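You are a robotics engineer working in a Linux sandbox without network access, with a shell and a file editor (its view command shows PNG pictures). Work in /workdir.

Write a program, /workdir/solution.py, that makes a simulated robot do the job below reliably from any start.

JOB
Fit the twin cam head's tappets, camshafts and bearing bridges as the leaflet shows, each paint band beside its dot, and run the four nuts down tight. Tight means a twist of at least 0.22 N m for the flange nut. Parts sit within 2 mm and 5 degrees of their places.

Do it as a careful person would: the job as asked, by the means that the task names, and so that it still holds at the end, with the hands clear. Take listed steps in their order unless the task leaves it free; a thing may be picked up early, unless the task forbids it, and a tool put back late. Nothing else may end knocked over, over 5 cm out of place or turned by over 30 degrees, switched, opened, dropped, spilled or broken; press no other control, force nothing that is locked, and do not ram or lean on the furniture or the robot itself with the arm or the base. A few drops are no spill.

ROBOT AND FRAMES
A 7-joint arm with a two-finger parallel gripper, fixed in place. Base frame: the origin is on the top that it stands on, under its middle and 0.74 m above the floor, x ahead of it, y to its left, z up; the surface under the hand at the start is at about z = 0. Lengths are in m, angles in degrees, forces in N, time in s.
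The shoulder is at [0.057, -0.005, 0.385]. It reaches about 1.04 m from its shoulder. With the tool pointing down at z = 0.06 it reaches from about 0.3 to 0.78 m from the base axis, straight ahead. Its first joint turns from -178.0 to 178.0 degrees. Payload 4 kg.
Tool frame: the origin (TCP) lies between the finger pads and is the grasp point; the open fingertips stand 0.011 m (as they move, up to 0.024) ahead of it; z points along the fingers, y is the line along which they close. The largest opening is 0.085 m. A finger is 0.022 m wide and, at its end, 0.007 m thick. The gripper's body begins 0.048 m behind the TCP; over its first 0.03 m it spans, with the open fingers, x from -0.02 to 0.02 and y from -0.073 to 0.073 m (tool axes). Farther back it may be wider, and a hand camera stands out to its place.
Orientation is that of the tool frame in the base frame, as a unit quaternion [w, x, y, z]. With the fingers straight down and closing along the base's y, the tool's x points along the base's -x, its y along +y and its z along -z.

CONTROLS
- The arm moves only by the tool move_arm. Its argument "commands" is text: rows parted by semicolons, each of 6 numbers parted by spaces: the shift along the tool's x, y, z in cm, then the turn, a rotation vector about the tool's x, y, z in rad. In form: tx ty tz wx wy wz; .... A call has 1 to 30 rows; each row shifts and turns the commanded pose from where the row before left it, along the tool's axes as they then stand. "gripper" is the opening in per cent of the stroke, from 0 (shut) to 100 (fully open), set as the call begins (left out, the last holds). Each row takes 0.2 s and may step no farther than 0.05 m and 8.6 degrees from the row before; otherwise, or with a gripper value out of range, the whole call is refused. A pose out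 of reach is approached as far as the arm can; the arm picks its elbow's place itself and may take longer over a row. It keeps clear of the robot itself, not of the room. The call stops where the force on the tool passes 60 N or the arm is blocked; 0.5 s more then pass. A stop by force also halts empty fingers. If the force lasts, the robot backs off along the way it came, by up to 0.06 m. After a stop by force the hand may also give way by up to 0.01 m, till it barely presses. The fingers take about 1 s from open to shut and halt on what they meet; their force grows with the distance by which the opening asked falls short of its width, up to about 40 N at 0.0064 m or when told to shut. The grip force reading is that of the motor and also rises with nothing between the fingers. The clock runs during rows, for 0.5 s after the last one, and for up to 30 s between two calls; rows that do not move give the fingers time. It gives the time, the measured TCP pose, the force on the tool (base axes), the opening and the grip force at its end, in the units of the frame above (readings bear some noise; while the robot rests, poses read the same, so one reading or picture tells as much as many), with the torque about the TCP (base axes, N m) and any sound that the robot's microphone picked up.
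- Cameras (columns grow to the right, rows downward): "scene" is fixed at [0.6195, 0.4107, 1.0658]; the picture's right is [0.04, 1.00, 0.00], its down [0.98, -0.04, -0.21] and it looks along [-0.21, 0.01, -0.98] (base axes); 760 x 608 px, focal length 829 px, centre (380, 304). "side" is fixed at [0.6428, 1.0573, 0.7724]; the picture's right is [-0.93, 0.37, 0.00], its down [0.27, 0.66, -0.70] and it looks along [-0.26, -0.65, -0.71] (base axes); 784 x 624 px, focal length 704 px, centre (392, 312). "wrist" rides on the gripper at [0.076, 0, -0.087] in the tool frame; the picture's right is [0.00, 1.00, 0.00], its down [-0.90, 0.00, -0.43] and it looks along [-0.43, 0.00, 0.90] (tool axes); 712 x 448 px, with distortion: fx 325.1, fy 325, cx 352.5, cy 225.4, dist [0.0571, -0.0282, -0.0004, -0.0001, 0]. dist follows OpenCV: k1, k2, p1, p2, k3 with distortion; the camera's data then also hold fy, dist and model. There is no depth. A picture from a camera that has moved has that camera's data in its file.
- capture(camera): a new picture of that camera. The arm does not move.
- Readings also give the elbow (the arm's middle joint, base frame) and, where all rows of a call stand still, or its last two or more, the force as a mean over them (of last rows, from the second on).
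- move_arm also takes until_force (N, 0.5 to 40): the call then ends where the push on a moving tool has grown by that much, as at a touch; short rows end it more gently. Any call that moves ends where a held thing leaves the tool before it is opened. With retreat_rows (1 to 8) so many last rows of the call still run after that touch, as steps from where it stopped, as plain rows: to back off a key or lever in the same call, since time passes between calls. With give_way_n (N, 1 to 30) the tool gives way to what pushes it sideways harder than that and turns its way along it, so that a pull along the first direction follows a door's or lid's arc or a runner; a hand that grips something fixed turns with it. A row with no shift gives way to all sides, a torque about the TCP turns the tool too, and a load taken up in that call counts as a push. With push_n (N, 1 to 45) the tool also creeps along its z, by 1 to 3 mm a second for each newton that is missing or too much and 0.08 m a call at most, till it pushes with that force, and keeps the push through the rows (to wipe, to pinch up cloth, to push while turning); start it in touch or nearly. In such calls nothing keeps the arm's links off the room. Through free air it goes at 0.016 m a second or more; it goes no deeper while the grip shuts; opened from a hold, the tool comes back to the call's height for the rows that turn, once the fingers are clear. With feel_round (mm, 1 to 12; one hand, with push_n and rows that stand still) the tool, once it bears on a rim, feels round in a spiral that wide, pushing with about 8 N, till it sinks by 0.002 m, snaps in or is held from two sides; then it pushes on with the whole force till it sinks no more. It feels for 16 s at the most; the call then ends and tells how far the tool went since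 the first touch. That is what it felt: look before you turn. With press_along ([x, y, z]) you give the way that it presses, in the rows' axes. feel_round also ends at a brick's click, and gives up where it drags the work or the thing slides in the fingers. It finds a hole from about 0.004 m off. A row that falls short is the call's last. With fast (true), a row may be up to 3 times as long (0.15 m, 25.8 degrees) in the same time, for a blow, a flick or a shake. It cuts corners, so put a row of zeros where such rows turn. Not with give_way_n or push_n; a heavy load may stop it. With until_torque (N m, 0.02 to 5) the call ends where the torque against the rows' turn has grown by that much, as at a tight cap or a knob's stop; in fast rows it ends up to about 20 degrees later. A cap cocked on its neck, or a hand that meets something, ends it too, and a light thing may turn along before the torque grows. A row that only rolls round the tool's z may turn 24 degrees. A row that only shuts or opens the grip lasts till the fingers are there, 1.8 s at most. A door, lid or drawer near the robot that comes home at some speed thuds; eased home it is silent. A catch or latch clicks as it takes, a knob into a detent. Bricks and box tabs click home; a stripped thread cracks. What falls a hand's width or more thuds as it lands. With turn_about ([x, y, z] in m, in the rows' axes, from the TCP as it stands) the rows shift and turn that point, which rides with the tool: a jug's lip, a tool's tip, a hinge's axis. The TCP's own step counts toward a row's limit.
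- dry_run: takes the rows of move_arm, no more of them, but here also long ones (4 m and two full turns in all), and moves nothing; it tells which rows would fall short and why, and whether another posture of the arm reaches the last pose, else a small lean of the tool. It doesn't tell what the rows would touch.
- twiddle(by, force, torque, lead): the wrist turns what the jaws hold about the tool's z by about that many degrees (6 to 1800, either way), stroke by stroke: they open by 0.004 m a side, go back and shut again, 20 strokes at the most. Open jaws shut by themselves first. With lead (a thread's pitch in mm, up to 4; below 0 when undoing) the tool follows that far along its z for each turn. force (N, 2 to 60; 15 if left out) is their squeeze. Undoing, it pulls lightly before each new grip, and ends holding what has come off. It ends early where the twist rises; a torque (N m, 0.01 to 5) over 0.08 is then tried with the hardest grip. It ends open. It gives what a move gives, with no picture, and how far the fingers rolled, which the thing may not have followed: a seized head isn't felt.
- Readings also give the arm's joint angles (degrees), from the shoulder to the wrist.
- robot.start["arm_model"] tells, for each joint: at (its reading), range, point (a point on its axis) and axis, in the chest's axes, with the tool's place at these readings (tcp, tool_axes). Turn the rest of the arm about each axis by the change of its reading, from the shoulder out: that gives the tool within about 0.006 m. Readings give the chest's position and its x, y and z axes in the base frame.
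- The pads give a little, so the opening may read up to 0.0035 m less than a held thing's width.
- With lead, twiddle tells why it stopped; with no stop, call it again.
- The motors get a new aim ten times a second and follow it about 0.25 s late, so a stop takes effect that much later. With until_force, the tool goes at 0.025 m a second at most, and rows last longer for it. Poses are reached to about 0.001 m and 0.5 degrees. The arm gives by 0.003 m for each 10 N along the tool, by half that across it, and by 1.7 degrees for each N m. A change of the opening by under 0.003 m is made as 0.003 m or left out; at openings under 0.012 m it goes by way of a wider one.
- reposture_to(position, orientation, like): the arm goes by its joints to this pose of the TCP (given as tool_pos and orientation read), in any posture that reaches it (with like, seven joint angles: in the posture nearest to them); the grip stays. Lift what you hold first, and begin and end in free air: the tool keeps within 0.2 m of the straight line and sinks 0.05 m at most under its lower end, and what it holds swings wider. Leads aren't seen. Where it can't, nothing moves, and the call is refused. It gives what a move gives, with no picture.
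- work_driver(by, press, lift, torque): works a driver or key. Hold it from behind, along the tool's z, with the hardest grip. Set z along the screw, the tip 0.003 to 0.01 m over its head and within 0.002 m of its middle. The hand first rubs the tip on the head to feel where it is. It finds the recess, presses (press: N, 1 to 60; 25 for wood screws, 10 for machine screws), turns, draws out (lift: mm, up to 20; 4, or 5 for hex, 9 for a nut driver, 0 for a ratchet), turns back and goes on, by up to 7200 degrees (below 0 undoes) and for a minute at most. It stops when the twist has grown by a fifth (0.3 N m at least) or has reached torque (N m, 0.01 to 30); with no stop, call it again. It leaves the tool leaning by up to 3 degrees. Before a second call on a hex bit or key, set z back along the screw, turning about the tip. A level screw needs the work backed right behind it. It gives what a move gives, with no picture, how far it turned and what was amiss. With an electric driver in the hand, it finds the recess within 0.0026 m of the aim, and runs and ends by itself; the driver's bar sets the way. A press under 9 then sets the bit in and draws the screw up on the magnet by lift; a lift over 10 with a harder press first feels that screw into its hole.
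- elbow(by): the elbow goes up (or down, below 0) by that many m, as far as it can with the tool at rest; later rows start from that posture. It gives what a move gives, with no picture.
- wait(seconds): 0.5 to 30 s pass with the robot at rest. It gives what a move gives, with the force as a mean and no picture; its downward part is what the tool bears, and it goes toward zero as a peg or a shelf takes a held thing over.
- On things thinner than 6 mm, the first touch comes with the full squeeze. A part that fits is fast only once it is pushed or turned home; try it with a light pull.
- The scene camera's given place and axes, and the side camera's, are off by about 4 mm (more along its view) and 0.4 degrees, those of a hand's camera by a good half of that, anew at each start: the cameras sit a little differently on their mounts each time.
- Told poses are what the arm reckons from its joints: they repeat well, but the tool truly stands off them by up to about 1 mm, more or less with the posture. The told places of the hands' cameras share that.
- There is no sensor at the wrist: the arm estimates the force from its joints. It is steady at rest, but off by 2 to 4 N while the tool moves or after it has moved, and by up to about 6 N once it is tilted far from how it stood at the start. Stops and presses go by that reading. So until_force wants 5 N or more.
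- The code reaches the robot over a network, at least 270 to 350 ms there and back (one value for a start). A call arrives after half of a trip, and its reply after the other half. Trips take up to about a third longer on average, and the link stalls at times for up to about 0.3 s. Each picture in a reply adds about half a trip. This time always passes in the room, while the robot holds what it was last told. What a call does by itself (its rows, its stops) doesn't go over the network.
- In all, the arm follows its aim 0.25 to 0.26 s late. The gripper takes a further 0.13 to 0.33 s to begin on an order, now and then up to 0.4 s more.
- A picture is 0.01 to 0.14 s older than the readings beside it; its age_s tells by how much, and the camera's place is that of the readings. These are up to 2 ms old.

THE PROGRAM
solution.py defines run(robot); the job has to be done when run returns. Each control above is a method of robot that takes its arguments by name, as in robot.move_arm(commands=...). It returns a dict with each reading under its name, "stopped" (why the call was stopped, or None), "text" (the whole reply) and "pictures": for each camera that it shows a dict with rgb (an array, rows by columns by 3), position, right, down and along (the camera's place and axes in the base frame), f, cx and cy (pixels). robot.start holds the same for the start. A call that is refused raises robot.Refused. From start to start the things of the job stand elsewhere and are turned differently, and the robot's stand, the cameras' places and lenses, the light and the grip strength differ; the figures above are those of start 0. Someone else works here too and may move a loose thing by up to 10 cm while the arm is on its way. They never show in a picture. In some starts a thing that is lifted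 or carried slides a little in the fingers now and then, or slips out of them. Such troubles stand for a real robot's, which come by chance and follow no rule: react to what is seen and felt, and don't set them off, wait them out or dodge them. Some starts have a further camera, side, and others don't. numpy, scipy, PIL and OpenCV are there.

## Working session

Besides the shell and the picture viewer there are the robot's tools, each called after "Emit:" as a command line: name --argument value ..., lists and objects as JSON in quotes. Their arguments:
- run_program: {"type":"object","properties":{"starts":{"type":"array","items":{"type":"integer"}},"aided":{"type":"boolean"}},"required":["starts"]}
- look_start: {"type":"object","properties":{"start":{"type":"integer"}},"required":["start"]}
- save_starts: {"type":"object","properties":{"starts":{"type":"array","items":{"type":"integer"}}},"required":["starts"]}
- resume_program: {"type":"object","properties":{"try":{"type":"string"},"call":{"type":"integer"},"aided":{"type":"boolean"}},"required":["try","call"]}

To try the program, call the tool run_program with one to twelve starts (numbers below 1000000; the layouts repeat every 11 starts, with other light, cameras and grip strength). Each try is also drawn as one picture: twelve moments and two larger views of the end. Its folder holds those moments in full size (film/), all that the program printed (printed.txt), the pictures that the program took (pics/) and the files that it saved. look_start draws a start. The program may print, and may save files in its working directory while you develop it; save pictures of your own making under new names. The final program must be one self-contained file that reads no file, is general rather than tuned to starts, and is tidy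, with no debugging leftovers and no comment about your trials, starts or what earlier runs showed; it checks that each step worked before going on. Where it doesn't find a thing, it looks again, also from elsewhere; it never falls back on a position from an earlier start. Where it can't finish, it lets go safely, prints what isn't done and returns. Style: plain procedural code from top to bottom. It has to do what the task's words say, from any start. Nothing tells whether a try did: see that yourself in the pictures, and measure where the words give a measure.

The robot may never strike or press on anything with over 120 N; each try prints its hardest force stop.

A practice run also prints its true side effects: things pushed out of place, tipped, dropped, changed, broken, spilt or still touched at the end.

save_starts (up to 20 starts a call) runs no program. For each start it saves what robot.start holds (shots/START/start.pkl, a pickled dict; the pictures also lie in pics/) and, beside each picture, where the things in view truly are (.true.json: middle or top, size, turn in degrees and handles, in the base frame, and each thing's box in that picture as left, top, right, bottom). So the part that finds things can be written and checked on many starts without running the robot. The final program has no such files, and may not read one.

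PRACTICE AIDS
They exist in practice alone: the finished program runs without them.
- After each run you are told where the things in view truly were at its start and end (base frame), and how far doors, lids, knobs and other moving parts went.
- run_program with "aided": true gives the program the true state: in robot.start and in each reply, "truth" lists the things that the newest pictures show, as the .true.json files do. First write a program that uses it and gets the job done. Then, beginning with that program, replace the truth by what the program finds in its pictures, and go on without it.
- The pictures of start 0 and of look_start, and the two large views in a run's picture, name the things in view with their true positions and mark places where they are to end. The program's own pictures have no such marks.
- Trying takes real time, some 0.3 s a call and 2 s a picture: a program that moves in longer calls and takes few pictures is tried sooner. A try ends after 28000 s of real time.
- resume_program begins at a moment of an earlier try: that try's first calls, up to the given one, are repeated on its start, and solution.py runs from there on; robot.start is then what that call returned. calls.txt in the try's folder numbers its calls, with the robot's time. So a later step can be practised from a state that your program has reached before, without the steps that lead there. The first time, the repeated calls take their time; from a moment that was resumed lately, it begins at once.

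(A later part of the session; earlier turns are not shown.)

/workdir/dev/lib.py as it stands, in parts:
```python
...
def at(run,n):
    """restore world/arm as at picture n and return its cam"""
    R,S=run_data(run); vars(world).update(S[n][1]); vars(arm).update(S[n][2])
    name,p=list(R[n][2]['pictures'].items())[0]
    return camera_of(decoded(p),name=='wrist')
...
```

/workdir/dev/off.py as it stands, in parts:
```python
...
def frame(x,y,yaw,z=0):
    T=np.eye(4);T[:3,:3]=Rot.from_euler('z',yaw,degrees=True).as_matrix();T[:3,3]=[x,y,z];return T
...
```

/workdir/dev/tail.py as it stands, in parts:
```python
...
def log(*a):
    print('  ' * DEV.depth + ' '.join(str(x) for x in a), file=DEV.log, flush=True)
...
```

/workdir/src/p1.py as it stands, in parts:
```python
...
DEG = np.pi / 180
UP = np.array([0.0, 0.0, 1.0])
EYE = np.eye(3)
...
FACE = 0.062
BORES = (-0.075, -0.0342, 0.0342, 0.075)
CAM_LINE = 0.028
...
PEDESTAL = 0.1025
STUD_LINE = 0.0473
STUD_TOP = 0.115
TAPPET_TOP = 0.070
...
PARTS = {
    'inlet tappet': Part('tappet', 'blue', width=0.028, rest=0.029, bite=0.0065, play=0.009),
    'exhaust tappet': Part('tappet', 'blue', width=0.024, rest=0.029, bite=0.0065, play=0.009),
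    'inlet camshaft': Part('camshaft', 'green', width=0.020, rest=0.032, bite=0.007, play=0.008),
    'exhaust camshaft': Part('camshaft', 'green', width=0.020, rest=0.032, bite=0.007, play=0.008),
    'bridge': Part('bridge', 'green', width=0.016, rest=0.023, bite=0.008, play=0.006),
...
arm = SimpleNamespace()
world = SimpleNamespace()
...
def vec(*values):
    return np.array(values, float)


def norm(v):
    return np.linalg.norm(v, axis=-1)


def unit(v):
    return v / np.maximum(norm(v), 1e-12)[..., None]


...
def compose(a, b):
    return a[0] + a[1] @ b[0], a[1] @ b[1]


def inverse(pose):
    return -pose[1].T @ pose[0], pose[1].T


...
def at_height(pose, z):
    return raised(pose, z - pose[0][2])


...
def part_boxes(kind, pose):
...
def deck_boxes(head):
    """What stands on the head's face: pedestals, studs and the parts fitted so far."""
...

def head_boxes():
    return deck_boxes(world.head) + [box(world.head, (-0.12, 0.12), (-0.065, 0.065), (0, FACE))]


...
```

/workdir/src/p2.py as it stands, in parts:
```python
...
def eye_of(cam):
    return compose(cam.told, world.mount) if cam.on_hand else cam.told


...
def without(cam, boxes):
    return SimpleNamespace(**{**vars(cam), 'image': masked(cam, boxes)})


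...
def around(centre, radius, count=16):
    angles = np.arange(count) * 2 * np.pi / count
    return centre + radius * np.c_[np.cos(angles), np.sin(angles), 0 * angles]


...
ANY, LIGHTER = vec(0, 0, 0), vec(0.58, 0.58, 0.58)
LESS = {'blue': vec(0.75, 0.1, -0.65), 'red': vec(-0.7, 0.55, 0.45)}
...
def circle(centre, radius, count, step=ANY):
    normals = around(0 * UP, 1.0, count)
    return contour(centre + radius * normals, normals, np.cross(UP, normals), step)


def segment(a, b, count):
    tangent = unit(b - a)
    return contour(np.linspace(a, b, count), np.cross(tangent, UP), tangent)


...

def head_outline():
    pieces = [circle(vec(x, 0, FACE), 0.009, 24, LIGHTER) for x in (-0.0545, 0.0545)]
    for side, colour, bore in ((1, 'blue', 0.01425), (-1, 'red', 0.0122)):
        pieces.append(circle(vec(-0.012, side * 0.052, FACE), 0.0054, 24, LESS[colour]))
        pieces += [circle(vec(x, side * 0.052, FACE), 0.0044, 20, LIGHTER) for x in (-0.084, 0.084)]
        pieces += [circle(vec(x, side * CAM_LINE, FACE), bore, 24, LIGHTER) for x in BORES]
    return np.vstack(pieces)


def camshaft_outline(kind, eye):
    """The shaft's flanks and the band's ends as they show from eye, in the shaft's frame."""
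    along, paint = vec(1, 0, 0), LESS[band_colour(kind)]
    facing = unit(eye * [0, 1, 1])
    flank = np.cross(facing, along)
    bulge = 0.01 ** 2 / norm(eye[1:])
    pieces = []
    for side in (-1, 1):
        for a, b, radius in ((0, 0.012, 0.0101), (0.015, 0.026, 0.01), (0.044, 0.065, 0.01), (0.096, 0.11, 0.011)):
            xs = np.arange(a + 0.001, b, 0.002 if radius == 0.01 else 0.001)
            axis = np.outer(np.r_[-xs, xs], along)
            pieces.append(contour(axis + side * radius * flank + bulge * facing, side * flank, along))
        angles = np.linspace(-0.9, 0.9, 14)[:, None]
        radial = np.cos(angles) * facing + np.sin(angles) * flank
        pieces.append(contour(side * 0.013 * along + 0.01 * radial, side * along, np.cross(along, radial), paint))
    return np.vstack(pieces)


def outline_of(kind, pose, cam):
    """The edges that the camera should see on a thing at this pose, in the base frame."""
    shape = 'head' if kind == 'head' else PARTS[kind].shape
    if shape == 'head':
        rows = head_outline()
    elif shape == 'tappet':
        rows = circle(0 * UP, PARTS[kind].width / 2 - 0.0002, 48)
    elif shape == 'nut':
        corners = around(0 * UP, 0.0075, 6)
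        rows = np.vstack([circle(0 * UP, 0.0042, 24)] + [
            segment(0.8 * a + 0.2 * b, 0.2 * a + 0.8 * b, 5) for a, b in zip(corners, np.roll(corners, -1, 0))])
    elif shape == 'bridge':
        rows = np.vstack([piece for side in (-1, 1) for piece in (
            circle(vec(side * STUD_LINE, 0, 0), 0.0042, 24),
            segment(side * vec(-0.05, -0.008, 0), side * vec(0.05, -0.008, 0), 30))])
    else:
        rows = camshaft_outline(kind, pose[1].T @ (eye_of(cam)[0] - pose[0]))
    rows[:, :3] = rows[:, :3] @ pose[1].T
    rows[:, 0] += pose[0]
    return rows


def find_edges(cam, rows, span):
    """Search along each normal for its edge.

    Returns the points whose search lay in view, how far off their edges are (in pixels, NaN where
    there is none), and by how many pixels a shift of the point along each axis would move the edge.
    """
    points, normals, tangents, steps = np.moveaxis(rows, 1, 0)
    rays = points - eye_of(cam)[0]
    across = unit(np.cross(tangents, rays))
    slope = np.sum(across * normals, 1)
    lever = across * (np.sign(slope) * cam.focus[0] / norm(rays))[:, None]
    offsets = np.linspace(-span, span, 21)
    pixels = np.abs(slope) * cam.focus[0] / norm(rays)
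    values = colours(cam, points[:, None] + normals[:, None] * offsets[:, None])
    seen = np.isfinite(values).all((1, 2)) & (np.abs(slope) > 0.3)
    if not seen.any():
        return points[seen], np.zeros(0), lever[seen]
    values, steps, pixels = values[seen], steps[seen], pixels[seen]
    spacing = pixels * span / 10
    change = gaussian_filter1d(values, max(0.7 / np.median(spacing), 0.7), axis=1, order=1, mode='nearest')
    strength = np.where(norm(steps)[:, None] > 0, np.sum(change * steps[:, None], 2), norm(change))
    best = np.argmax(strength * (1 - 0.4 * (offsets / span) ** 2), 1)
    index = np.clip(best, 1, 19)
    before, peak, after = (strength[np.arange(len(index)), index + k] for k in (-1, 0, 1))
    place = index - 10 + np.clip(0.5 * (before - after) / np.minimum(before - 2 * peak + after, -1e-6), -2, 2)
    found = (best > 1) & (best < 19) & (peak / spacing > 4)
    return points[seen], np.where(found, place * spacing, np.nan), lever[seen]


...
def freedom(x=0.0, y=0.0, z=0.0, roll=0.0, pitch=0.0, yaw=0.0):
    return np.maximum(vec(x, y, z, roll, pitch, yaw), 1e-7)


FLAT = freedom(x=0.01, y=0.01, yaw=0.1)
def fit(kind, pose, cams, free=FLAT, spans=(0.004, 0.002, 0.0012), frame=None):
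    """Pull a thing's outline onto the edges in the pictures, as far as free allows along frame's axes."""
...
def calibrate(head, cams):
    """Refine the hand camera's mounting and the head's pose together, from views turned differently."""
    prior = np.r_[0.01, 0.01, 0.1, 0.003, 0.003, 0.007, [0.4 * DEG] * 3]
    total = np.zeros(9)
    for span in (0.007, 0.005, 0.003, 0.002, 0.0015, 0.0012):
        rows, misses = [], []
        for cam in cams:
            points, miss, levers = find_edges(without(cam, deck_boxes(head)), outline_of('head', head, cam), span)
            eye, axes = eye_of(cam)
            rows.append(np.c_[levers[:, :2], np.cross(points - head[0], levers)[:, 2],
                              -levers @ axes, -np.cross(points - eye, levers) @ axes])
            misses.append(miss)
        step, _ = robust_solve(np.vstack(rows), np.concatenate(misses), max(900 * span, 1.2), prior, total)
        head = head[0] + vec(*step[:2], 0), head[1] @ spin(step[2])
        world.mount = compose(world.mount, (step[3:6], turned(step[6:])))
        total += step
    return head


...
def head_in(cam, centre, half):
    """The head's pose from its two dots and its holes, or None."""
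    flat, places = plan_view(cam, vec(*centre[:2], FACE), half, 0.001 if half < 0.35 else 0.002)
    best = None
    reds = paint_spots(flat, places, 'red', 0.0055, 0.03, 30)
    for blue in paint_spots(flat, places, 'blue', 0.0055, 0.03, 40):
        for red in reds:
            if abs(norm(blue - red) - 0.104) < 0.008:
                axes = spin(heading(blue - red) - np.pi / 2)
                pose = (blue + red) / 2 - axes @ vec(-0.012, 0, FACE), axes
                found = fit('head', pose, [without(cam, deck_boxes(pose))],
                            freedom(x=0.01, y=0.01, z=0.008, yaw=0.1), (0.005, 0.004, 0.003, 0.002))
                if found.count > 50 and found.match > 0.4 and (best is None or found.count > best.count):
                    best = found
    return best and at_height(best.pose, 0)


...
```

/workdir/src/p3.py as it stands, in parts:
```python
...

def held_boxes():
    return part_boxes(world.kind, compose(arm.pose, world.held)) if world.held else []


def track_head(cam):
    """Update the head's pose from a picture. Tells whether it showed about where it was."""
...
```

View /workdir/w/a.png

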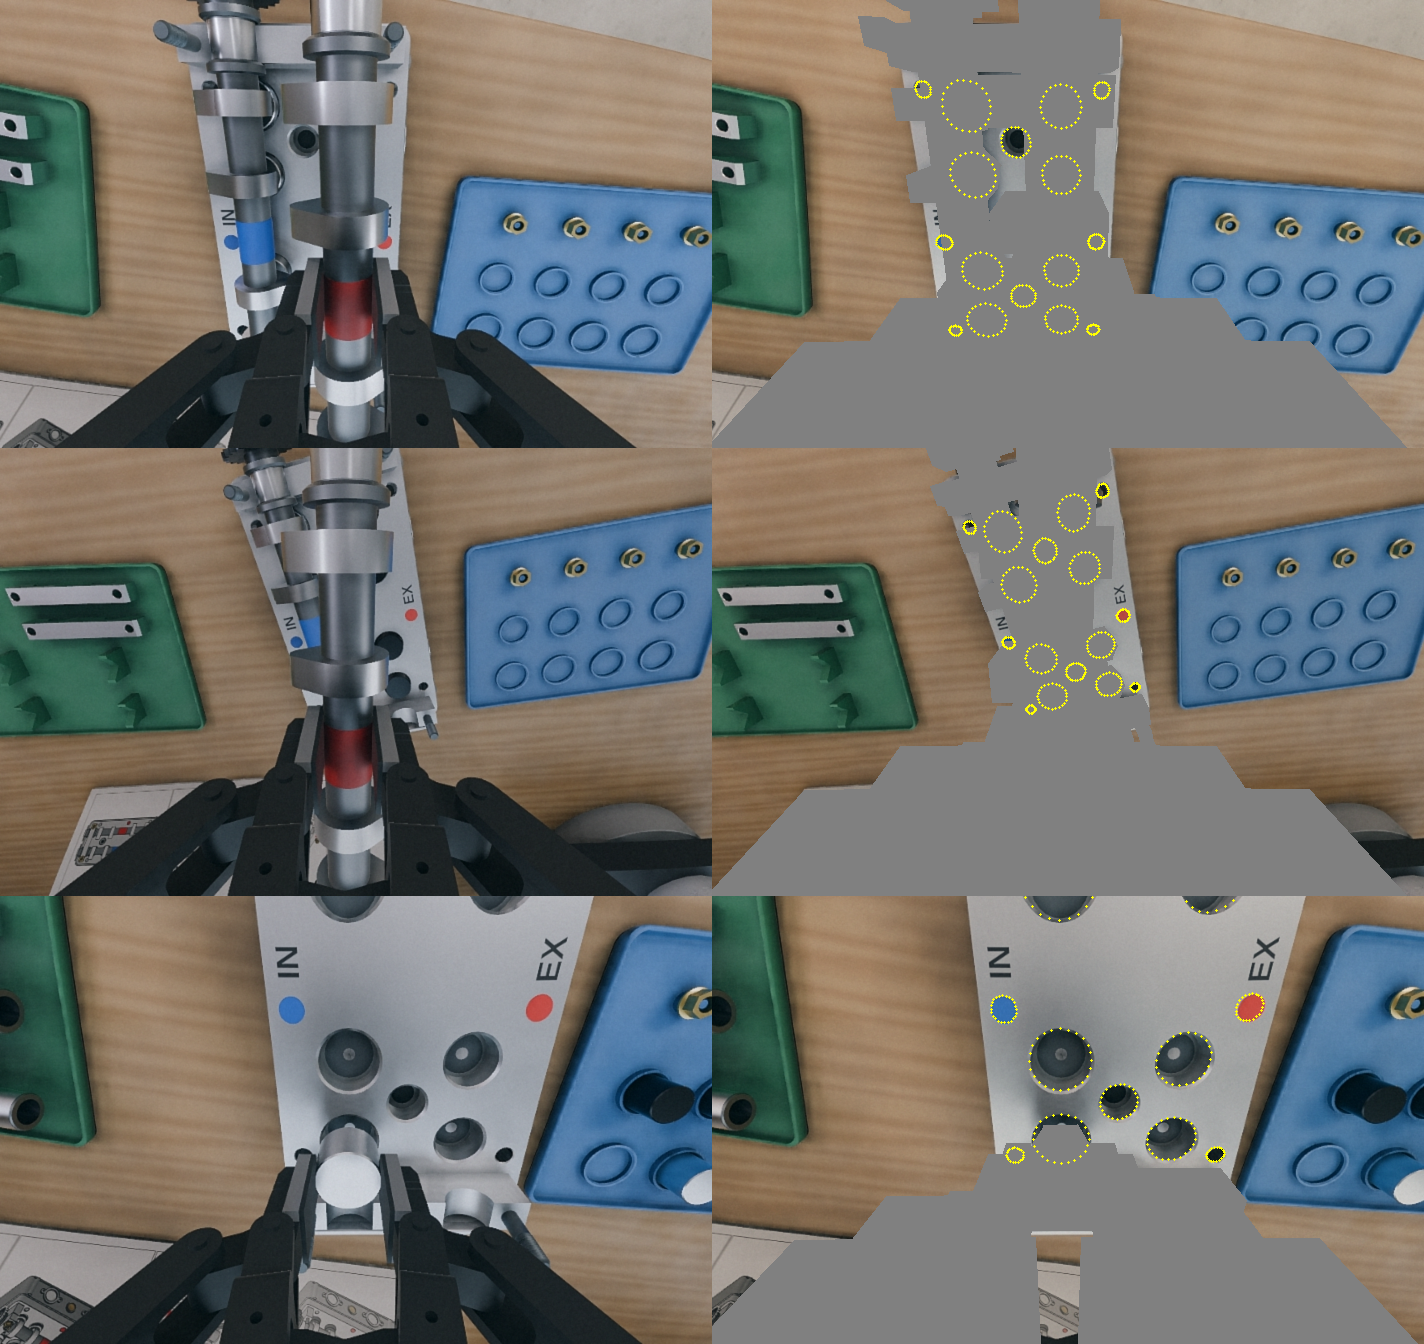

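```bash
cd /workdir && cp -r src w/src_v14 && python3 - <<'EOF'
import re
p=open('src/p2.py').read()
old=p[p.index('def head_outline():'):p.index('def camshaft_outline')]
new='''def is_fitted(x, y):
    return any(norm(place[0][:2] - (x, y)) < 0.002 for _, place in world.fitted)


def head_outline(eye):
    """The head's holes, dots, stud ends and flanks as they show from eye, in the head's frame."""
    pieces = [circle(vec(x, 0, FACE), 0.009, 24, LIGHTER) for x in (-0.0545, 0.0545)]
    for side, colour, bore in ((1, 'blue', 0.01425), (-1, 'red', 0.0122)):
        y = side * CAM_LINE
        pieces.append(circle(vec(-0.012, side * 0.052, FACE), 0.0054, 24, LESS[colour]))
        pieces += [circle(vec(x, side * 0.052, FACE), 0.0044, 20, LIGHTER) for x in (-0.084, 0.084)]
        pieces += [circle(vec(x, y, TAPPET_TOP), bore - 0.0004, 24) if is_fitted(x, y)
                   else circle(vec(x, y, FACE), bore, 24, LIGHTER) for x in BORES]
        pieces += [circle(vec(x, side * STUD_LINE, STUD_TOP), 0.0039, 16) for x in (-PEDESTAL, PEDESTAL)]
        if side * eye[1] < 0.035:
            pieces.append(segment(vec(-0.09, side * 0.0625, FACE), vec(0.09, side * 0.0625, FACE), 24))
    return np.vstack(pieces)


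'''
p=p.replace(old,new)
old=p[p.index('def outline_of('):p.index('def find_edges')]
new='''def hidden(eye, points, boxes):
    """Which of the points have one of the boxes between them and the eye."""
    rays = eye - points
    blocked = np.zeros(len(points), bool)
    for (centre, axes), half in boxes:
        start, way = (points + 0.002 * unit(rays) - centre) @ axes, rays @ axes + 1e-12
        one, other = (-half - start) / way, (half - start) / way
        blocked |= np.maximum(np.minimum(one, other).max(1), 0) < np.minimum(np.maximum(one, other).min(1), 1)
    return blocked


def outline_of(kind, pose, cam):
    """The edges that the camera should see on a thing at this pose, in the base frame."""
    shape = 'head' if kind == 'head' else PARTS[kind].shape
    eye = compose(inverse(pose), eye_of(cam))[0]
    if shape == 'head':
        rows = head_outline(eye)
        boxes = deck_boxes((0 * UP, EYE)) + held_boxes(compose(inverse(pose), cam.tool))
        rows = rows[~hidden(eye, rows[:, 0], boxes)]
    elif shape == 'tappet':
        rows = circle(0 * UP, PARTS[kind].width / 2 - 0.0002, 48)
    elif shape == 'nut':
        corners = around(0 * UP, 0.0075, 6)
        rows = np.vstack([circle(0 * UP, 0.0042, 24)] + [
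            segment(0.8 * a + 0.2 * b, 0.2 * a + 0.8 * b, 5) for a, b in zip(corners, np.roll(corners, -1, 0))])
    elif shape == 'bridge':
        rows = np.vstack([piece for side in (-1, 1) for piece in (
            circle(vec(side * STUD_LINE, 0, 0), 0.0042, 24),
            segment(side * vec(-0.05, -0.008, 0), side * vec(0.05, -0.008, 0), 30))])
    else:
        rows = camshaft_outline(kind, eye)
    rows[:, :3] = rows[:, :3] @ pose[1].T
    rows[:, 0] += pose[0]
    return rows


'''
p=p.replace(old,new)
p=p.replace("find_edges(without(cam, deck_boxes(head)), outline_of('head', head, cam), span)","find_edges(cam, outline_of('head', head, cam), span)")
p=p.replace("""                found = fit('head', pose, [without(cam, deck_boxes(pose))],
                            freedom(x=0.01, y=0.01, z=0.008, yaw=0.1), (0.005, 0.004, 0.003, 0.002))""","""                found = fit('head', pose, [cam], freedom(x=0.01, y=0.01, z=0.008, yaw=0.1), (0.005, 0.004, 0.003, 0.002))""")
open('src/p2.py','w').write(p)
p=open('src/p1.py').read()
p=p.replace('''def head_boxes():''','''def held_boxes(tool):
    return part_boxes(world.kind, compose(tool, world.held)) if world.held else []


def head_boxes():''')
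open('src/p1.py','w').write(p)
p=open('src/p3.py').read()
p=p.replace('''def held_boxes():
    return part_boxes(world.kind, compose(arm.pose, world.held)) if world.held else []


''','')
open('src/p3.py','w').write(p)
EOF
cat > w/t16.py <<'EOF'
exec(open('/workdir/dev/lib.py').read())
import re,sys
for run in sys.argv[1:]:
    L=open('/workdir/runs/%s/log.txt'%run).read().split('\n'); n=None; ref=None
    print('==',run)
    for l in L:
        m=re.search(r'#(\d+) pic wrist',l)
        if m: n=int(m.group(1))
        if 'fit track_head' in l:
            cam=at(run,n)
            world.fitted=[(k,at_height(p,TAPPET_TOP) if 'tappet' in k else p) for k,p in world.fitted]
            if ref is None: ref=world.head
            t0=time.time()
            a=fit('head',ref,[cam],freedom(x=.0004,y=.0004,yaw=.1*DEG),(0.002,0.0015,0.0012))
            b=fit('head',ref,[cam],FLAT,(0.005,0.003,0.002,0.0012))
            old=re.search(r'<\[(.*?)\] y(.*?)> (n\d+)',l); o=np.array(old.group(1).split(),float)
            d=(o/1000-ref[0])@ref[1]*1000
            print(n,len(world.fitted),'H' if world.held else '-','z%.0f'%(cam.tool[0][2]*1000),'old',old.group(3),d[:2].round(1),'| n%d s%.2f m%.2f'%(a.count,a.share,a.match),(a.shift[:2]*1000).round(1),round(a.shift[5]/DEG,2),'| n%d s%.2f'%(b.count,b.share),(b.shift[:2]*1000).round(1),round(b.shift[5]/DEG,2),(b.spread[:2]*1000).round(2), '%.2fs'%(time.time()-t0))
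EOF
python3 w/t16.py 014_start0 | head -36; python3 w/t16.py 014_start9 | sed -n 8,30p
```

```text
== 014_start0
25 0 H z170 old n215 [-0.2  0.5] | n259 s0.92 m0.78 [-0.2  0.4] -0.02 | n260 s0.92 [-0.2  0.4] -0.03 [0.07 0.08] 0.03s
27 0 H z115 old n148 [-0.5  0.5] | n183 s0.83 m0.79 [-0.4  0.2] 0.0 | n182 s0.83 [-0.4  0.3] 0.03 [0.07 0.08] 0.03s
32 0 - z122 old n152 [-0.3  0.7] | n199 s0.82 m0.75 [-0.2  0.4] -0.0 | n199 s0.82 [-0.2  0.4] 0.01 [0.07 0.08] 0.03s
42 1 H z170 old n239 [-0.2 -0. ] | n283 s0.94 m0.78 [-0.2 -0.1] 0.01 | n284 s0.94 [-0.2 -0.1] 0.01 [0.07 0.06] 0.04s
44 1 H z116 old n128 [-0.2 -0. ] | n189 s0.83 m0.77 [-0.1 -0.2] 0.02 | n188 s0.82 [-0.2 -0.2] 0.04 [0.07 0.06] 0.03s
49 1 - z123 old n134 [-0.3  0.3] | n207 s0.80 m0.74 [-0.3  0.1] -0.0 | n205 s0.79 [-0.3  0.1] -0.01 [0.07 0.06] 0.03s
59 2 H z170 old n261 [ 0.  -0.4] | n338 s0.93 m0.73 [ 0.  -0.3] -0.03 | n339 s0.93 [ 0.  -0.3] -0.04 [0.07 0.06] 0.04s
61 2 H z116 old n203 [-0.  -0.2] | n257 s0.82 m0.72 [-0.1 -0. ] 0.02 | n257 s0.82 [-0.1 -0. ] 0.03 [0.06 0.06] 0.08s
66 2 - z122 old n211 [ 0.2 -0. ] | n271 s0.78 m0.69 [0.1 0.1] 0.02 | n272 s0.79 [0.2 0.1] 0.03 [0.07 0.06] 0.04s
76 3 H z171 old n187 [0.2 0.3] | n262 s0.94 m0.77 [0.2 0.2] 0.01 | n261 s0.94 [0.2 0.3] 0.01 [0.07 0.08] 0.04s
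78 3 H z116 old n137 [0.3 0.1] | n186 s0.85 m0.77 [ 0.3 -0.1] 0.03 | n184 s0.84 [ 0.3 -0.1] 0.06 [0.06 0.07] 0.04s
83 3 H z170 old n187 [0.3 0.1] | n257 s0.92 m0.76 [0.3 0.1] 0.03 | n260 s0.93 [0.3 0.1] 0.04 [0.07 0.07] 0.04s
85 3 H z117 old n136 [ 0.3 -0.1] | n189 s0.86 m0.77 [ 0.3 -0.2] 0.03 | n191 s0.86 [ 0.3 -0.2] 0.06 [0.06 0.07] 0.04s
90 3 - z123 old n141 [ 0.2 -0. ] | n204 s0.85 m0.74 [ 0.2 -0.1] 0.03 | n206 s0.85 [ 0.2 -0.1] 0.06 [0.06 0.07] 0.04s
101 4 H z170 old n160 [-0.4  0.2] | n264 s0.93 m0.74 [-0.4  0.2] 0.03 | n264 s0.93 [-0.5  0.2] 0.05 [0.07 0.08] 0.04s
103 4 H z117 old n104 [-0.7  0.2] | n184 s0.85 m0.71 [-0.6  0.3] -0.0 | n184 s0.85 [-0.7  0.3] 0.01 [0.07 0.08] 0.04s
109 4 - z123 old n108 [-0.8  0.3] | n193 s0.82 m0.71 [-0.7  0.3] 0.03 | n193 s0.82 [-0.8  0.3] 0.07 [0.06 0.08] 0.04s
119 5 H z170 old n163 [-0.1 -0.4] | n276 s0.95 m0.74 [-0.1 -0.4] -0.05 | n281 s0.97 [-0.1 -0.4] -0.11 [0.07 0.06] 0.05s
121 5 H z115 old n82 [-0.5  0. ] | n180 s0.83 m0.65 [-0.4  0.1] 0.01 | n176 s0.81 [-0.4  0.1] 0.01 [0.07 0.06] 0.05s
126 5 - z123 old n84 [-0.6 -0.1] | n185 s0.77 m0.63 [-0.5  0. ] 0.01 | n186 s0.78 [-0.5  0. ] -0.02 [0.07 0.06] 0.04s
136 6 H z171 old n176 [ 0.1 -0.6] | n340 s0.94 m0.68 [ 0.  -0.6] 0.05 | n340 s0.94 [ 0.  -0.7] 0.08 [0.07 0.06] 0.05s
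138 6 H z117 old n136 [-0.5 -0.3] | n253 s0.83 m0.68 [-0.4 -0.5] 0.01 | n250 s0.83 [-0.4 -0.5] 0.03 [0.06 0.06] 0.05s
143 6 - z124 old n144 [-0.3 -0.6] | n266 s0.79 m0.65 [-0.2 -0.7] 0.04 | n264 s0.79 [-0.2 -0.7] 0.07 [0.06 0.06] 0.05s
153 7 H z170 old n134 [-0.1 -0.1] | n252 s0.90 m0.71 [-0.1 -0. ] -0.03 | n252 s0.90 [-0.1 -0. ] -0.04 [0.07 0.08] 0.05s
155 7 H z117 old n93 [0. 0.] | n182 s0.84 m0.67 [0.1 0.1] -0.01 | n184 s0.85 [0.1 0.1] -0.02 [0.06 0.07] 0.05s
160 7 - z124 old n87 [-0.1 -0.1] | n189 s0.80 m0.67 [-0.1  0.1] 0.0 | n189 s0.80 [-0.1  0.1] 0.0 [0.06 0.08] 0.06s
171 8 H z171 old n54 [-0.2 -0.4] | n174 s0.89 m0.70 [-0.1 -0.2] 0.04 | n174 s0.89 [-0.1 -0.3] 0.07 [0.09 0.1 ] 0.06s
173 8 H z130 old n59 [-0.6 -0.4] | n144 s0.82 m0.68 [-0.3 -0.3] -0.02 | n138 s0.78 [-0.4 -0.3] 0.0 [0.1  0.11] 0.11s
178 8 - z139 old n67 [-0.6 -0.2] | n199 s0.69 m0.50 [-0.4 -0.1] -0.02 | n198 s0.69 [-0.4 -0.2] -0.02 [0.08 0.08] 0.10s
188 9 H z170 old n18 [ 0.2 -0.2] | n94 s0.86 m0.67 [-0.3 -0.1] 0.04 | n95 s0.87 [-0.3 -0.2] 0.08 [0.12 0.13] 0.08s
192 9 H z170 old n19 [-0.5 -0.2] | n93 s0.85 m0.65 [-0.3 -0.2] 0.02 | n93 s0.85 [-0.4 -0.2] 0.05 [0.12 0.12] 0.11s
196 9 H z170 old n21 [-0.1 -0.3] | n92 s0.85 m0.66 [-0.3 -0.2] 0.04 | n92 s0.85 [-0.3 -0.3] 0.09 [0.12 0.13] 0.06s
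215 9 H z169 old n20 [-0.2 -0.3] | n91 s0.84 m0.65 [-0.4 -0.2] 0.03 | n92 s0.84 [-0.4 -0.3] 0.07 [0.12 0.13] 0.06s
219 9 H z169 old n17 [ 0.4 -0.2] | n90 s0.83 m0.65 [-0.1 -0. ] 0.03 | n91 s0.83 [-0.1 -0.1] 0.07 [0.12 0.13] 0.10s
223 9 H z170 old n19 [-0.1 -0.5] | n90 s0.83 m0.64 [-0.4 -0.4] 0.02 | n91 s0.83 [-0.5 -0.4] 0.05 [0.12 0.12] 0.06s
59 2 H z170 old n259 [ 0. -0.] | n328 s0.93 m0.75 [0. 0.] -0.04 | n327 s0.92 [0. 0.] -0.06 [0.07 0.06] 0.04s
61 2 H z116 old n172 [0.1 0.1] | n218 s0.74 m0.74 [0.1 0.1] -0.03 | n221 s0.75 [0.1 0.2] -0.05 [0.07 0.06] 0.04s
66 2 - z123 old n200 [-0.3  0.1] | n247 s0.76 m0.72 [-0.1  0.2] -0.02 | n245 s0.75 [-0.1  0.2] -0.04 [0.07 0.06] 0.04s
76 3 H z170 old n98 [ 0.6 -0.2] | n209 s0.94 m0.65 [ 0.4 -0.3] 0.01 | n207 s0.93 [ 0.4 -0.4] 0.06 [0.09 0.1 ] 0.04s
78 3 H z117 old n22 [ 0.3 -1. ] | n92 s0.78 m0.52 [ 0.2 -0.4] -0.0 | n90 s0.76 [ 0.3 -0.7] 0.19 [0.1  0.16] 0.04s
80 3 H z170 old n100 [ 1.  -0.3] | n206 s0.94 m0.64 [ 0.7 -0.4] -0.01 | n202 s0.92 [ 0.8 -0.4] 0.03 [0.09 0.1 ] 0.04s
82 3 H z116 old n27 [0.9 1.5] | n89 s0.75 m0.49 [-0.1 -0.5] 0.01 | n85 s0.75 [-0.2 -0.8] 0.16 [0.11 0.18] 0.04s
87 3 - z123 old n49 [ 0.3 -0.7] | n141 s0.78 m0.50 [ 0.1 -0.4] 0.0 | n142 s0.78 [ 0.2 -0.5] 0.06 [0.1 0.1] 0.03s
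98 4 H z169 old n161 [-0.4  0.5] | n255 s0.96 m0.73 [-0.4  0.5] 0.0 | n255 s0.96 [-0.4  0.5] 0.02 [0.07 0.09] 0.04s
100 4 H z116 old n93 [-0.8  0.1] | n160 s0.78 m0.69 [-0.7  0.2] -0.03 | n161 s0.79 [-0.7  0.2] -0.02 [0.06 0.09] 0.04s
105 4 - z123 old n92 [-0.7  0.1] | n169 s0.76 m0.68 [-0.6  0.2] -0.04 | n172 s0.77 [-0.6  0.2] -0.04 [0.06 0.09] 0.04s
115 5 H z170 old n160 [-0.5  0.1] | n276 s0.95 m0.72 [-0.4  0.1] -0.01 | n276 s0.95 [-0.4  0.1] -0.02 [0.07 0.06] 0.05s
117 5 H z115 old n103 [-0.9 -0.2] | n190 s0.79 m0.68 [-0.7 -0.1] 0.0 | n186 s0.78 [-0.9 -0.1] -0.03 [0.08 0.06] 0.05s
122 5 - z123 old n117 [-0.9 -0.2] | n231 s0.82 m0.67 [-0.7 -0.1] -0.02 | n227 s0.80 [-0.8 -0.2] -0.04 [0.07 0.06] 0.04s
132 6 H z170 old n173 [-0.2 -0.3] | n332 s0.93 m0.67 [-0.1 -0.4] 0.01 | n332 s0.93 [-0.1 -0.4] 0.02 [0.07 0.06] 0.05s
134 6 H z117 old n110 [-0.3 -0.6] | n216 s0.72 m0.64 [-0.  -0.7] 0.02 | n212 s0.71 [-0.  -0.7] 0.05 [0.07 0.06] 0.05s
139 6 - z123 old n129 [-0.8 -0.7] | n242 s0.76 m0.65 [-0.4 -0.7] 0.03 | n238 s0.74 [-0.4 -0.7] 0.06 [0.07 0.06] 0.05s
149 7 H z169 old n49 [ 0.2 -1.3] | n182 s0.91 m0.61 [-0.1 -0.2] -0.04 | n183 s0.91 [-0.1 -0.2] -0.05 [0.1  0.12] 0.05s
151 7 H z116 old n11 [ 1.1 -3.8] | n93 s0.77 m0.56 [-0.6 -0.5] -0.03 | n94 s0.78 [-0.7 -0.6] -0.0 [0.1  0.14] 0.05s
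153 7 H z170 old n49 [ 0.2 -1.6] | n190 s0.93 m0.64 [-0.1 -0.3] -0.04 | n192 s0.93 [-0.1 -0.3] -0.06 [0.09 0.11] 0.05s
155 7 H z116 old n10 [ 0.6 -2.6] | n89 s0.75 m0.54 [-0.7 -0.2] -0.04 | n90 s0.76 [-0.8 -0.2] -0.03 [0.1  0.15] 0.05s
157 7 H z170 old n51 [ 0. -1.] | n191 s0.93 m0.61 [-0.2 -0.1] -0.01 | n191 s0.93 [-0.2 -0.1] -0.01 [0.09 0.11] 0.05s
159 7 H z117 old n12 [ 1.1 -3.1] | n91 s0.76 m0.55 [-0.6 -0.1] -0.02 | n89 s0.76 [-0.7 -0. ] -0.04 [0.1  0.15] 0.05s
```

```bash
cd /workdir && for s in 0 2 6 9; do grep -n "lower_to  0.01" -B10 -A3 runs/014_start$s/log.txt | cut -c1-200 | head -30; done
```

```text
151-    #75 t117.1 30r <[479.2 409.6 170.8] y-168.7 l[-0.3  0.1]> e[-0.2  0.5  0.8] F[ 0.4  0.3 -1.9] T-0.01 g27.6/39 j7 117  
152-    #76 pic wrist settle[0.4 0.6 0.3] e[0.3 0.9 0.7]
153-    < fit measure_held {inlet tappet <[480.2 410.3 153.5] y-168.9> n24 s0.92 m0.59 d[-0.5  0.4  0.2] [ 0.   0.1 -0. ]}
154-    < fit track_head {head <[411.  368.1   0. ] y10.9> n187 s0.96 m0.81 d[-0.   0.4 -0. ] [-0.  0. -0.]}
155-    #77 t119.2 3r <[479.  410.3 116.5] y-168.9 l[ 0.2 -0. ]> e[ 0.2  0.6 -0.1] F[ 0.9  1.3 -3.4] T0.04 g27.6/40 j7 115  
156-    #78 pic wrist settle[-0.1  0.1 -0. ] e[ 0.1  0.6 -0.1]
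157-    < fit measure_held {inlet tappet <[479.3 410.5  98.9] y-168.9> n25 s0.96 m0.44 d[0.  0.  0.1] [-0.  0.  0.]}
158-    < fit track_head {head <[411.2 367.9   0. ] y11.0> n137 s0.87 m0.80 d[ 0.1 -0.3  0. ] [-0.   0.   0.1]}
159-    #79 t120.8 1r <[479.1 409.6 109.5] y-168.9 l[ 0.2 -0.1]> e[ 0.1 -0.1 -0. ] F[ 0.4  1.6 -1.6] T0.07 g27.6/40 j7 115  
160-    #80 t122.6 6r <[479.2 409.7 102.1] y-168.9 l[ 0.3 -0. ]> e[ 0.2  0.  13.6] F[-1.2  1.2 -2.6] T0.11 g27.6/40 j7 115 until_force=8 stopped in row 5: the force on the tool changed by as much as w
161:    < lower_to  0.0136
162-    #81 t124.3 4r <[479.2 409.7 102.1] y-169.0 l[ 0.2 -0. ]> e[ 0.2  0.  13.6] F[-1.2  1.7 -2.1] T0.11 g27.6/39 j7 115 until_force=14 stopped in row 4: the force on the tool changed by as much as 
163:    < lower_to  0.0136
164-    #82 t126.0 4r <[479.7 410.5 170.2] y-168.9 l[ 0.2 -0.1]> e[0.7 0.8 0.2] F[ 1.3  2.2 -2.8] T0.03 g27.6/40 j7 117  
165-    #83 pic wrist settle[-0.2 -0.1 -0.3] e[ 0.2  0.2 -0. ]
166-    < fit measure_held {inlet tappet <[479.9 410.4 152.5] y-168.9> n24 s0.92 m0.55 d[0.1 0.1 0.1] [ 0.  0. -0.]}
--
198-    #100 t153.6 10r <[342.6 325.7 170.1] y10.7 l[0.2 0.1]> e[-0.1 -0.1  0.1] F[ 1.5  1.7 -1.8] T0.12 g23.7/40 j7 -43  
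199-    #101 pic wrist settle[ 0.3 -0.3  0. ] e[ 0.2 -0.3  0.1]
200-    < fit measure_held {exhaust tappet <[342.6 325.5 153. ] y10.8> n22 s0.88 m0.67 d[-0.5 -0.   0. ] [-0.  0.  0.]}
201-    < fit track_head {head <[410.5 367.9   0. ] y11.0> n160 s0.92 m0.81 d[-0.6  0.2  0. ] [ 0. -0.  0.]}
202-    #102 t155.7 3r <[342.2 324.8 116.2] y11.1 l[-0.1 -0.1]> e[-0.4 -1.2  0. ] F[ 2.6  1.6 -1.7] T0.06 g23.7/40 j7 -43  
203-    #103 pic wrist settle[0.2 0.4 0.4] e[-0.1 -0.6  0.3]
204-    < fit measure_held {exhaust tappet <[342.1 325.2  99.4] y11.2> n16 s0.64 m0.40 d[ 0.  -0.1  0. ] [ 0.  0. -0.]}
205-    < fit track_head {head <[410.2 367.8   0. ] y10.9> n104 s0.80 m0.78 d[-0.2 -0.   0. ] [ 0.   0.  -0.1]}
206-    #104 t157.3 1r <[342.8 325.7 108.7] y11.1 l[0. 0.]> e[ 0.6 -0.3 -0.4] F[ 0.4  1.3 -1.7] T0.08 g23.7/40 j7 -43  
207-    #105 t158.9 6r <[342.4 325.4 102. ] y11.1 l[0. 0.]> e[ 0.2 -0.6 13.9] F[ 1.3  0.5 -2.3] T0.00 g23.7/40 j7 -44 until_force=8 stopped in row 4: the force on the tool changed by as much as was as
208:    < lower_to  0.0139
209-    #106 t160.6 4r <[342.  325.6  88.1] y11.1 l[0. 0.]> e[-0.2 -0.4 -0. ] F[ 1.1  1.5 -1.7] T0.10 g23.7/40 j7 -44 until_force=14 
210-    < lower_to  -0.0000
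```

```bash
cd /workdir && cat > w/t17.py <<'EOF'
exec(open('/workdir/dev/lib.py').read())
import re,sys
ims=[]
for run in sys.argv[1:]:
    L=open('/workdir/runs/%s/log.txt'%run).read().split('\n'); n=None; out=[]
    for l in L:
        m=re.search(r'#(\d+) pic wrist',l)
        if m: n=int(m.group(1))
        if 'fit measure_held' in l and n<180:
            cam=at(run,n)
            s=fit(world.kind,compose(cam.tool,world.held),[cam],freedom(x=.002,y=.002,z=.0001))
            h=compose(inverse(cam.tool),s.pose)[0]*1000; p=world.held[0]*1000
            out.append('%d %s z%.0f prior %s -> %s n%d s%.2f'%(n,world.kind[:2]+world.kind.split()[1][0],cam.tool[0][2]*1000,p.round(1),h.round(1),s.count,s.share))
    print(run); print('\n'.join(out))
EOF
python3 w/t17.py 014_start0 014_start9
```

```text
014_start0
25 int z170 prior [-0.2  0.4 16.7] -> [-0.8 -0.2 16.7] n24 s0.92
27 int z115 prior [-0.8  0.1 16.5] -> [-0.8 -0.2 16.5] n22 s0.85
42 int z170 prior [-0.4  0.1 17.6] -> [-0.9 -0.2 17.6] n25 s0.93
44 int z116 prior [-0.8 -0.1 17.4] -> [-0.9 -0.4 17.4] n15 s0.58
59 int z170 prior [-0.5  0.2 16.8] -> [-0.9 -0.1 16.8] n26 s1.00
61 int z116 prior [-0.9  0.  16.7] -> [-1.1  0.2 16.6] n22 s0.81
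76 int z171 prior [-0.   0.4 17.8] -> [-0.7 -0.3 17.8] n24 s0.92
78 int z116 prior [-0.5  0.  17.6] -> [-0.6 -0.1 17.6] n24 s0.92
83 int z170 prior [-0.5 -0.  17.5] -> [-0.5 -0.3 17.5] n24 s0.92
85 int z117 prior [-0.5 -0.2 17.4] -> [-0.4 -0.1 17.4] n22 s0.85
101 ext z170 prior [ 0.1 -0.2 17.2] -> [-0.4 -0.2 17.2] n22 s0.88
103 ext z117 prior [-0.4 -0.2 17.2] -> [-0.3  0.  17.2] n17 s0.68
119 ext z170 prior [ 0.1 -0.5 16.4] -> [ 0.5 -0.1 16.4] n22 s0.88
121 ext z115 prior [ 0.4 -0.3 16.5] -> [-0.6 -0.3 16.5] n14 s0.56
136 ext z171 prior [-0.1 -0.2 17.4] -> [-0.1 -0.1 17.4] n23 s0.92
138 ext z117 prior [-0.1 -0.1 17.4] -> [-0.9 -1.2 17.4] n12 s0.46
153 ext z170 prior [ 0.3 -0.4 17.6] -> [ 0.3 -0.1 17.6] n24 s1.00
155 ext z117 prior [ 0.2 -0.2 17.6] -> [ 0.2 -0.2 17.6] n22 s0.92
171 inc z171 prior [-7.1  0.2 17.1] -> [-7.6 -0.  17.1] n59 s0.98
173 inc z130 prior [-7.7 -0.  17.2] -> [-7.7 -0.1 17.2] n57 s0.95
014_start9
25 int z171 prior [ 0.   0.1 17.5] -> [-0.2  0.1 17.5] n26 s1.00
27 int z116 prior [ 0.   0.1 17.2] -> [-0.5  1.2 17.2] n16 s0.62
42 int z171 prior [-0.2 -0.1 17.3] -> [-0.2  0.1 17.3] n22 s0.85
44 int z116 prior [-0.1  0.  17.2] -> [-0.5 -0.6 17.2] n13 s0.48
59 int z170 prior [-0.7 -0.3 16.9] -> [-0.7  0.2 16.9] n26 s0.96
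61 int z116 prior [-0.6 -0.  16.7] -> [-0.8  0.3 16.7] n21 s0.78
76 int z170 prior [ 0.  -0.  17.5] -> [-0.1  0.1 17.5] n23 s0.88
78 int z117 prior [-0.   0.1 17.2] -> [-0.1 -0.2 17.2] n21 s0.81
80 int z170 prior [ 0.1  0.1 17.1] -> [ 0.   0.1 17.1] n23 s0.92
82 int z116 prior [ 0.2  0.1 16.8] -> [ 0.2 -0.1 16.8] n20 s0.77
98 ext z169 prior [-0.2 -0.  17.3] -> [-0.2  0.2 17.3] n23 s0.88
100 ext z116 prior [-0.2  0.1 17.4] -> [-0.2  0.2 17.4] n21 s0.84
115 ext z170 prior [ 0.3  0.8 16.9] -> [ 0.1  0.1 16.9] n22 s0.92
117 ext z115 prior [ 0.2  0.6 16.7] -> [-0.3 -0.5 16.7] n12 s0.50
132 ext z170 prior [-0.3  0.2 17.6] -> [-0.4  0.2 17.6] n21 s0.84
134 ext z117 prior [-0.3  0.2 17.4] -> [-0.3  0.1 17.4] n15 s0.62
149 ext z169 prior [ 0.4  0.3 17.8] -> [-0.3  0.8 17.8] n12 s0.50
151 ext z116 prior [ 0.4  0.3 17.8] -> [-0.8  0.6 17.7] n10 s0.42
153 ext z170 prior [ 0.4  0.3 17.8] -> [-0.   0.2 17.8] n17 s0.68
155 ext z116 prior [ 0.1  0.3 17.7] -> [-0.6  1.1 17.6] n14 s0.58
157 ext z170 prior [ 0.1  0.3 17.7] -> [ 0.   0.2 17.7] n14 s0.58
159 ext z117 prior [ 0.1  0.3 17.7] -> [-0.1  0.1 17.6] n12 s0.48
176 ext z170 prior [ 0.4  0.2 16.8] -> [ 0.2  0.1 16.8] n13 s0.54
178 ext z115 prior [ 0.4  0.2 16.8] -> [-1.   0.8 16.7] n11 s0.44
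```

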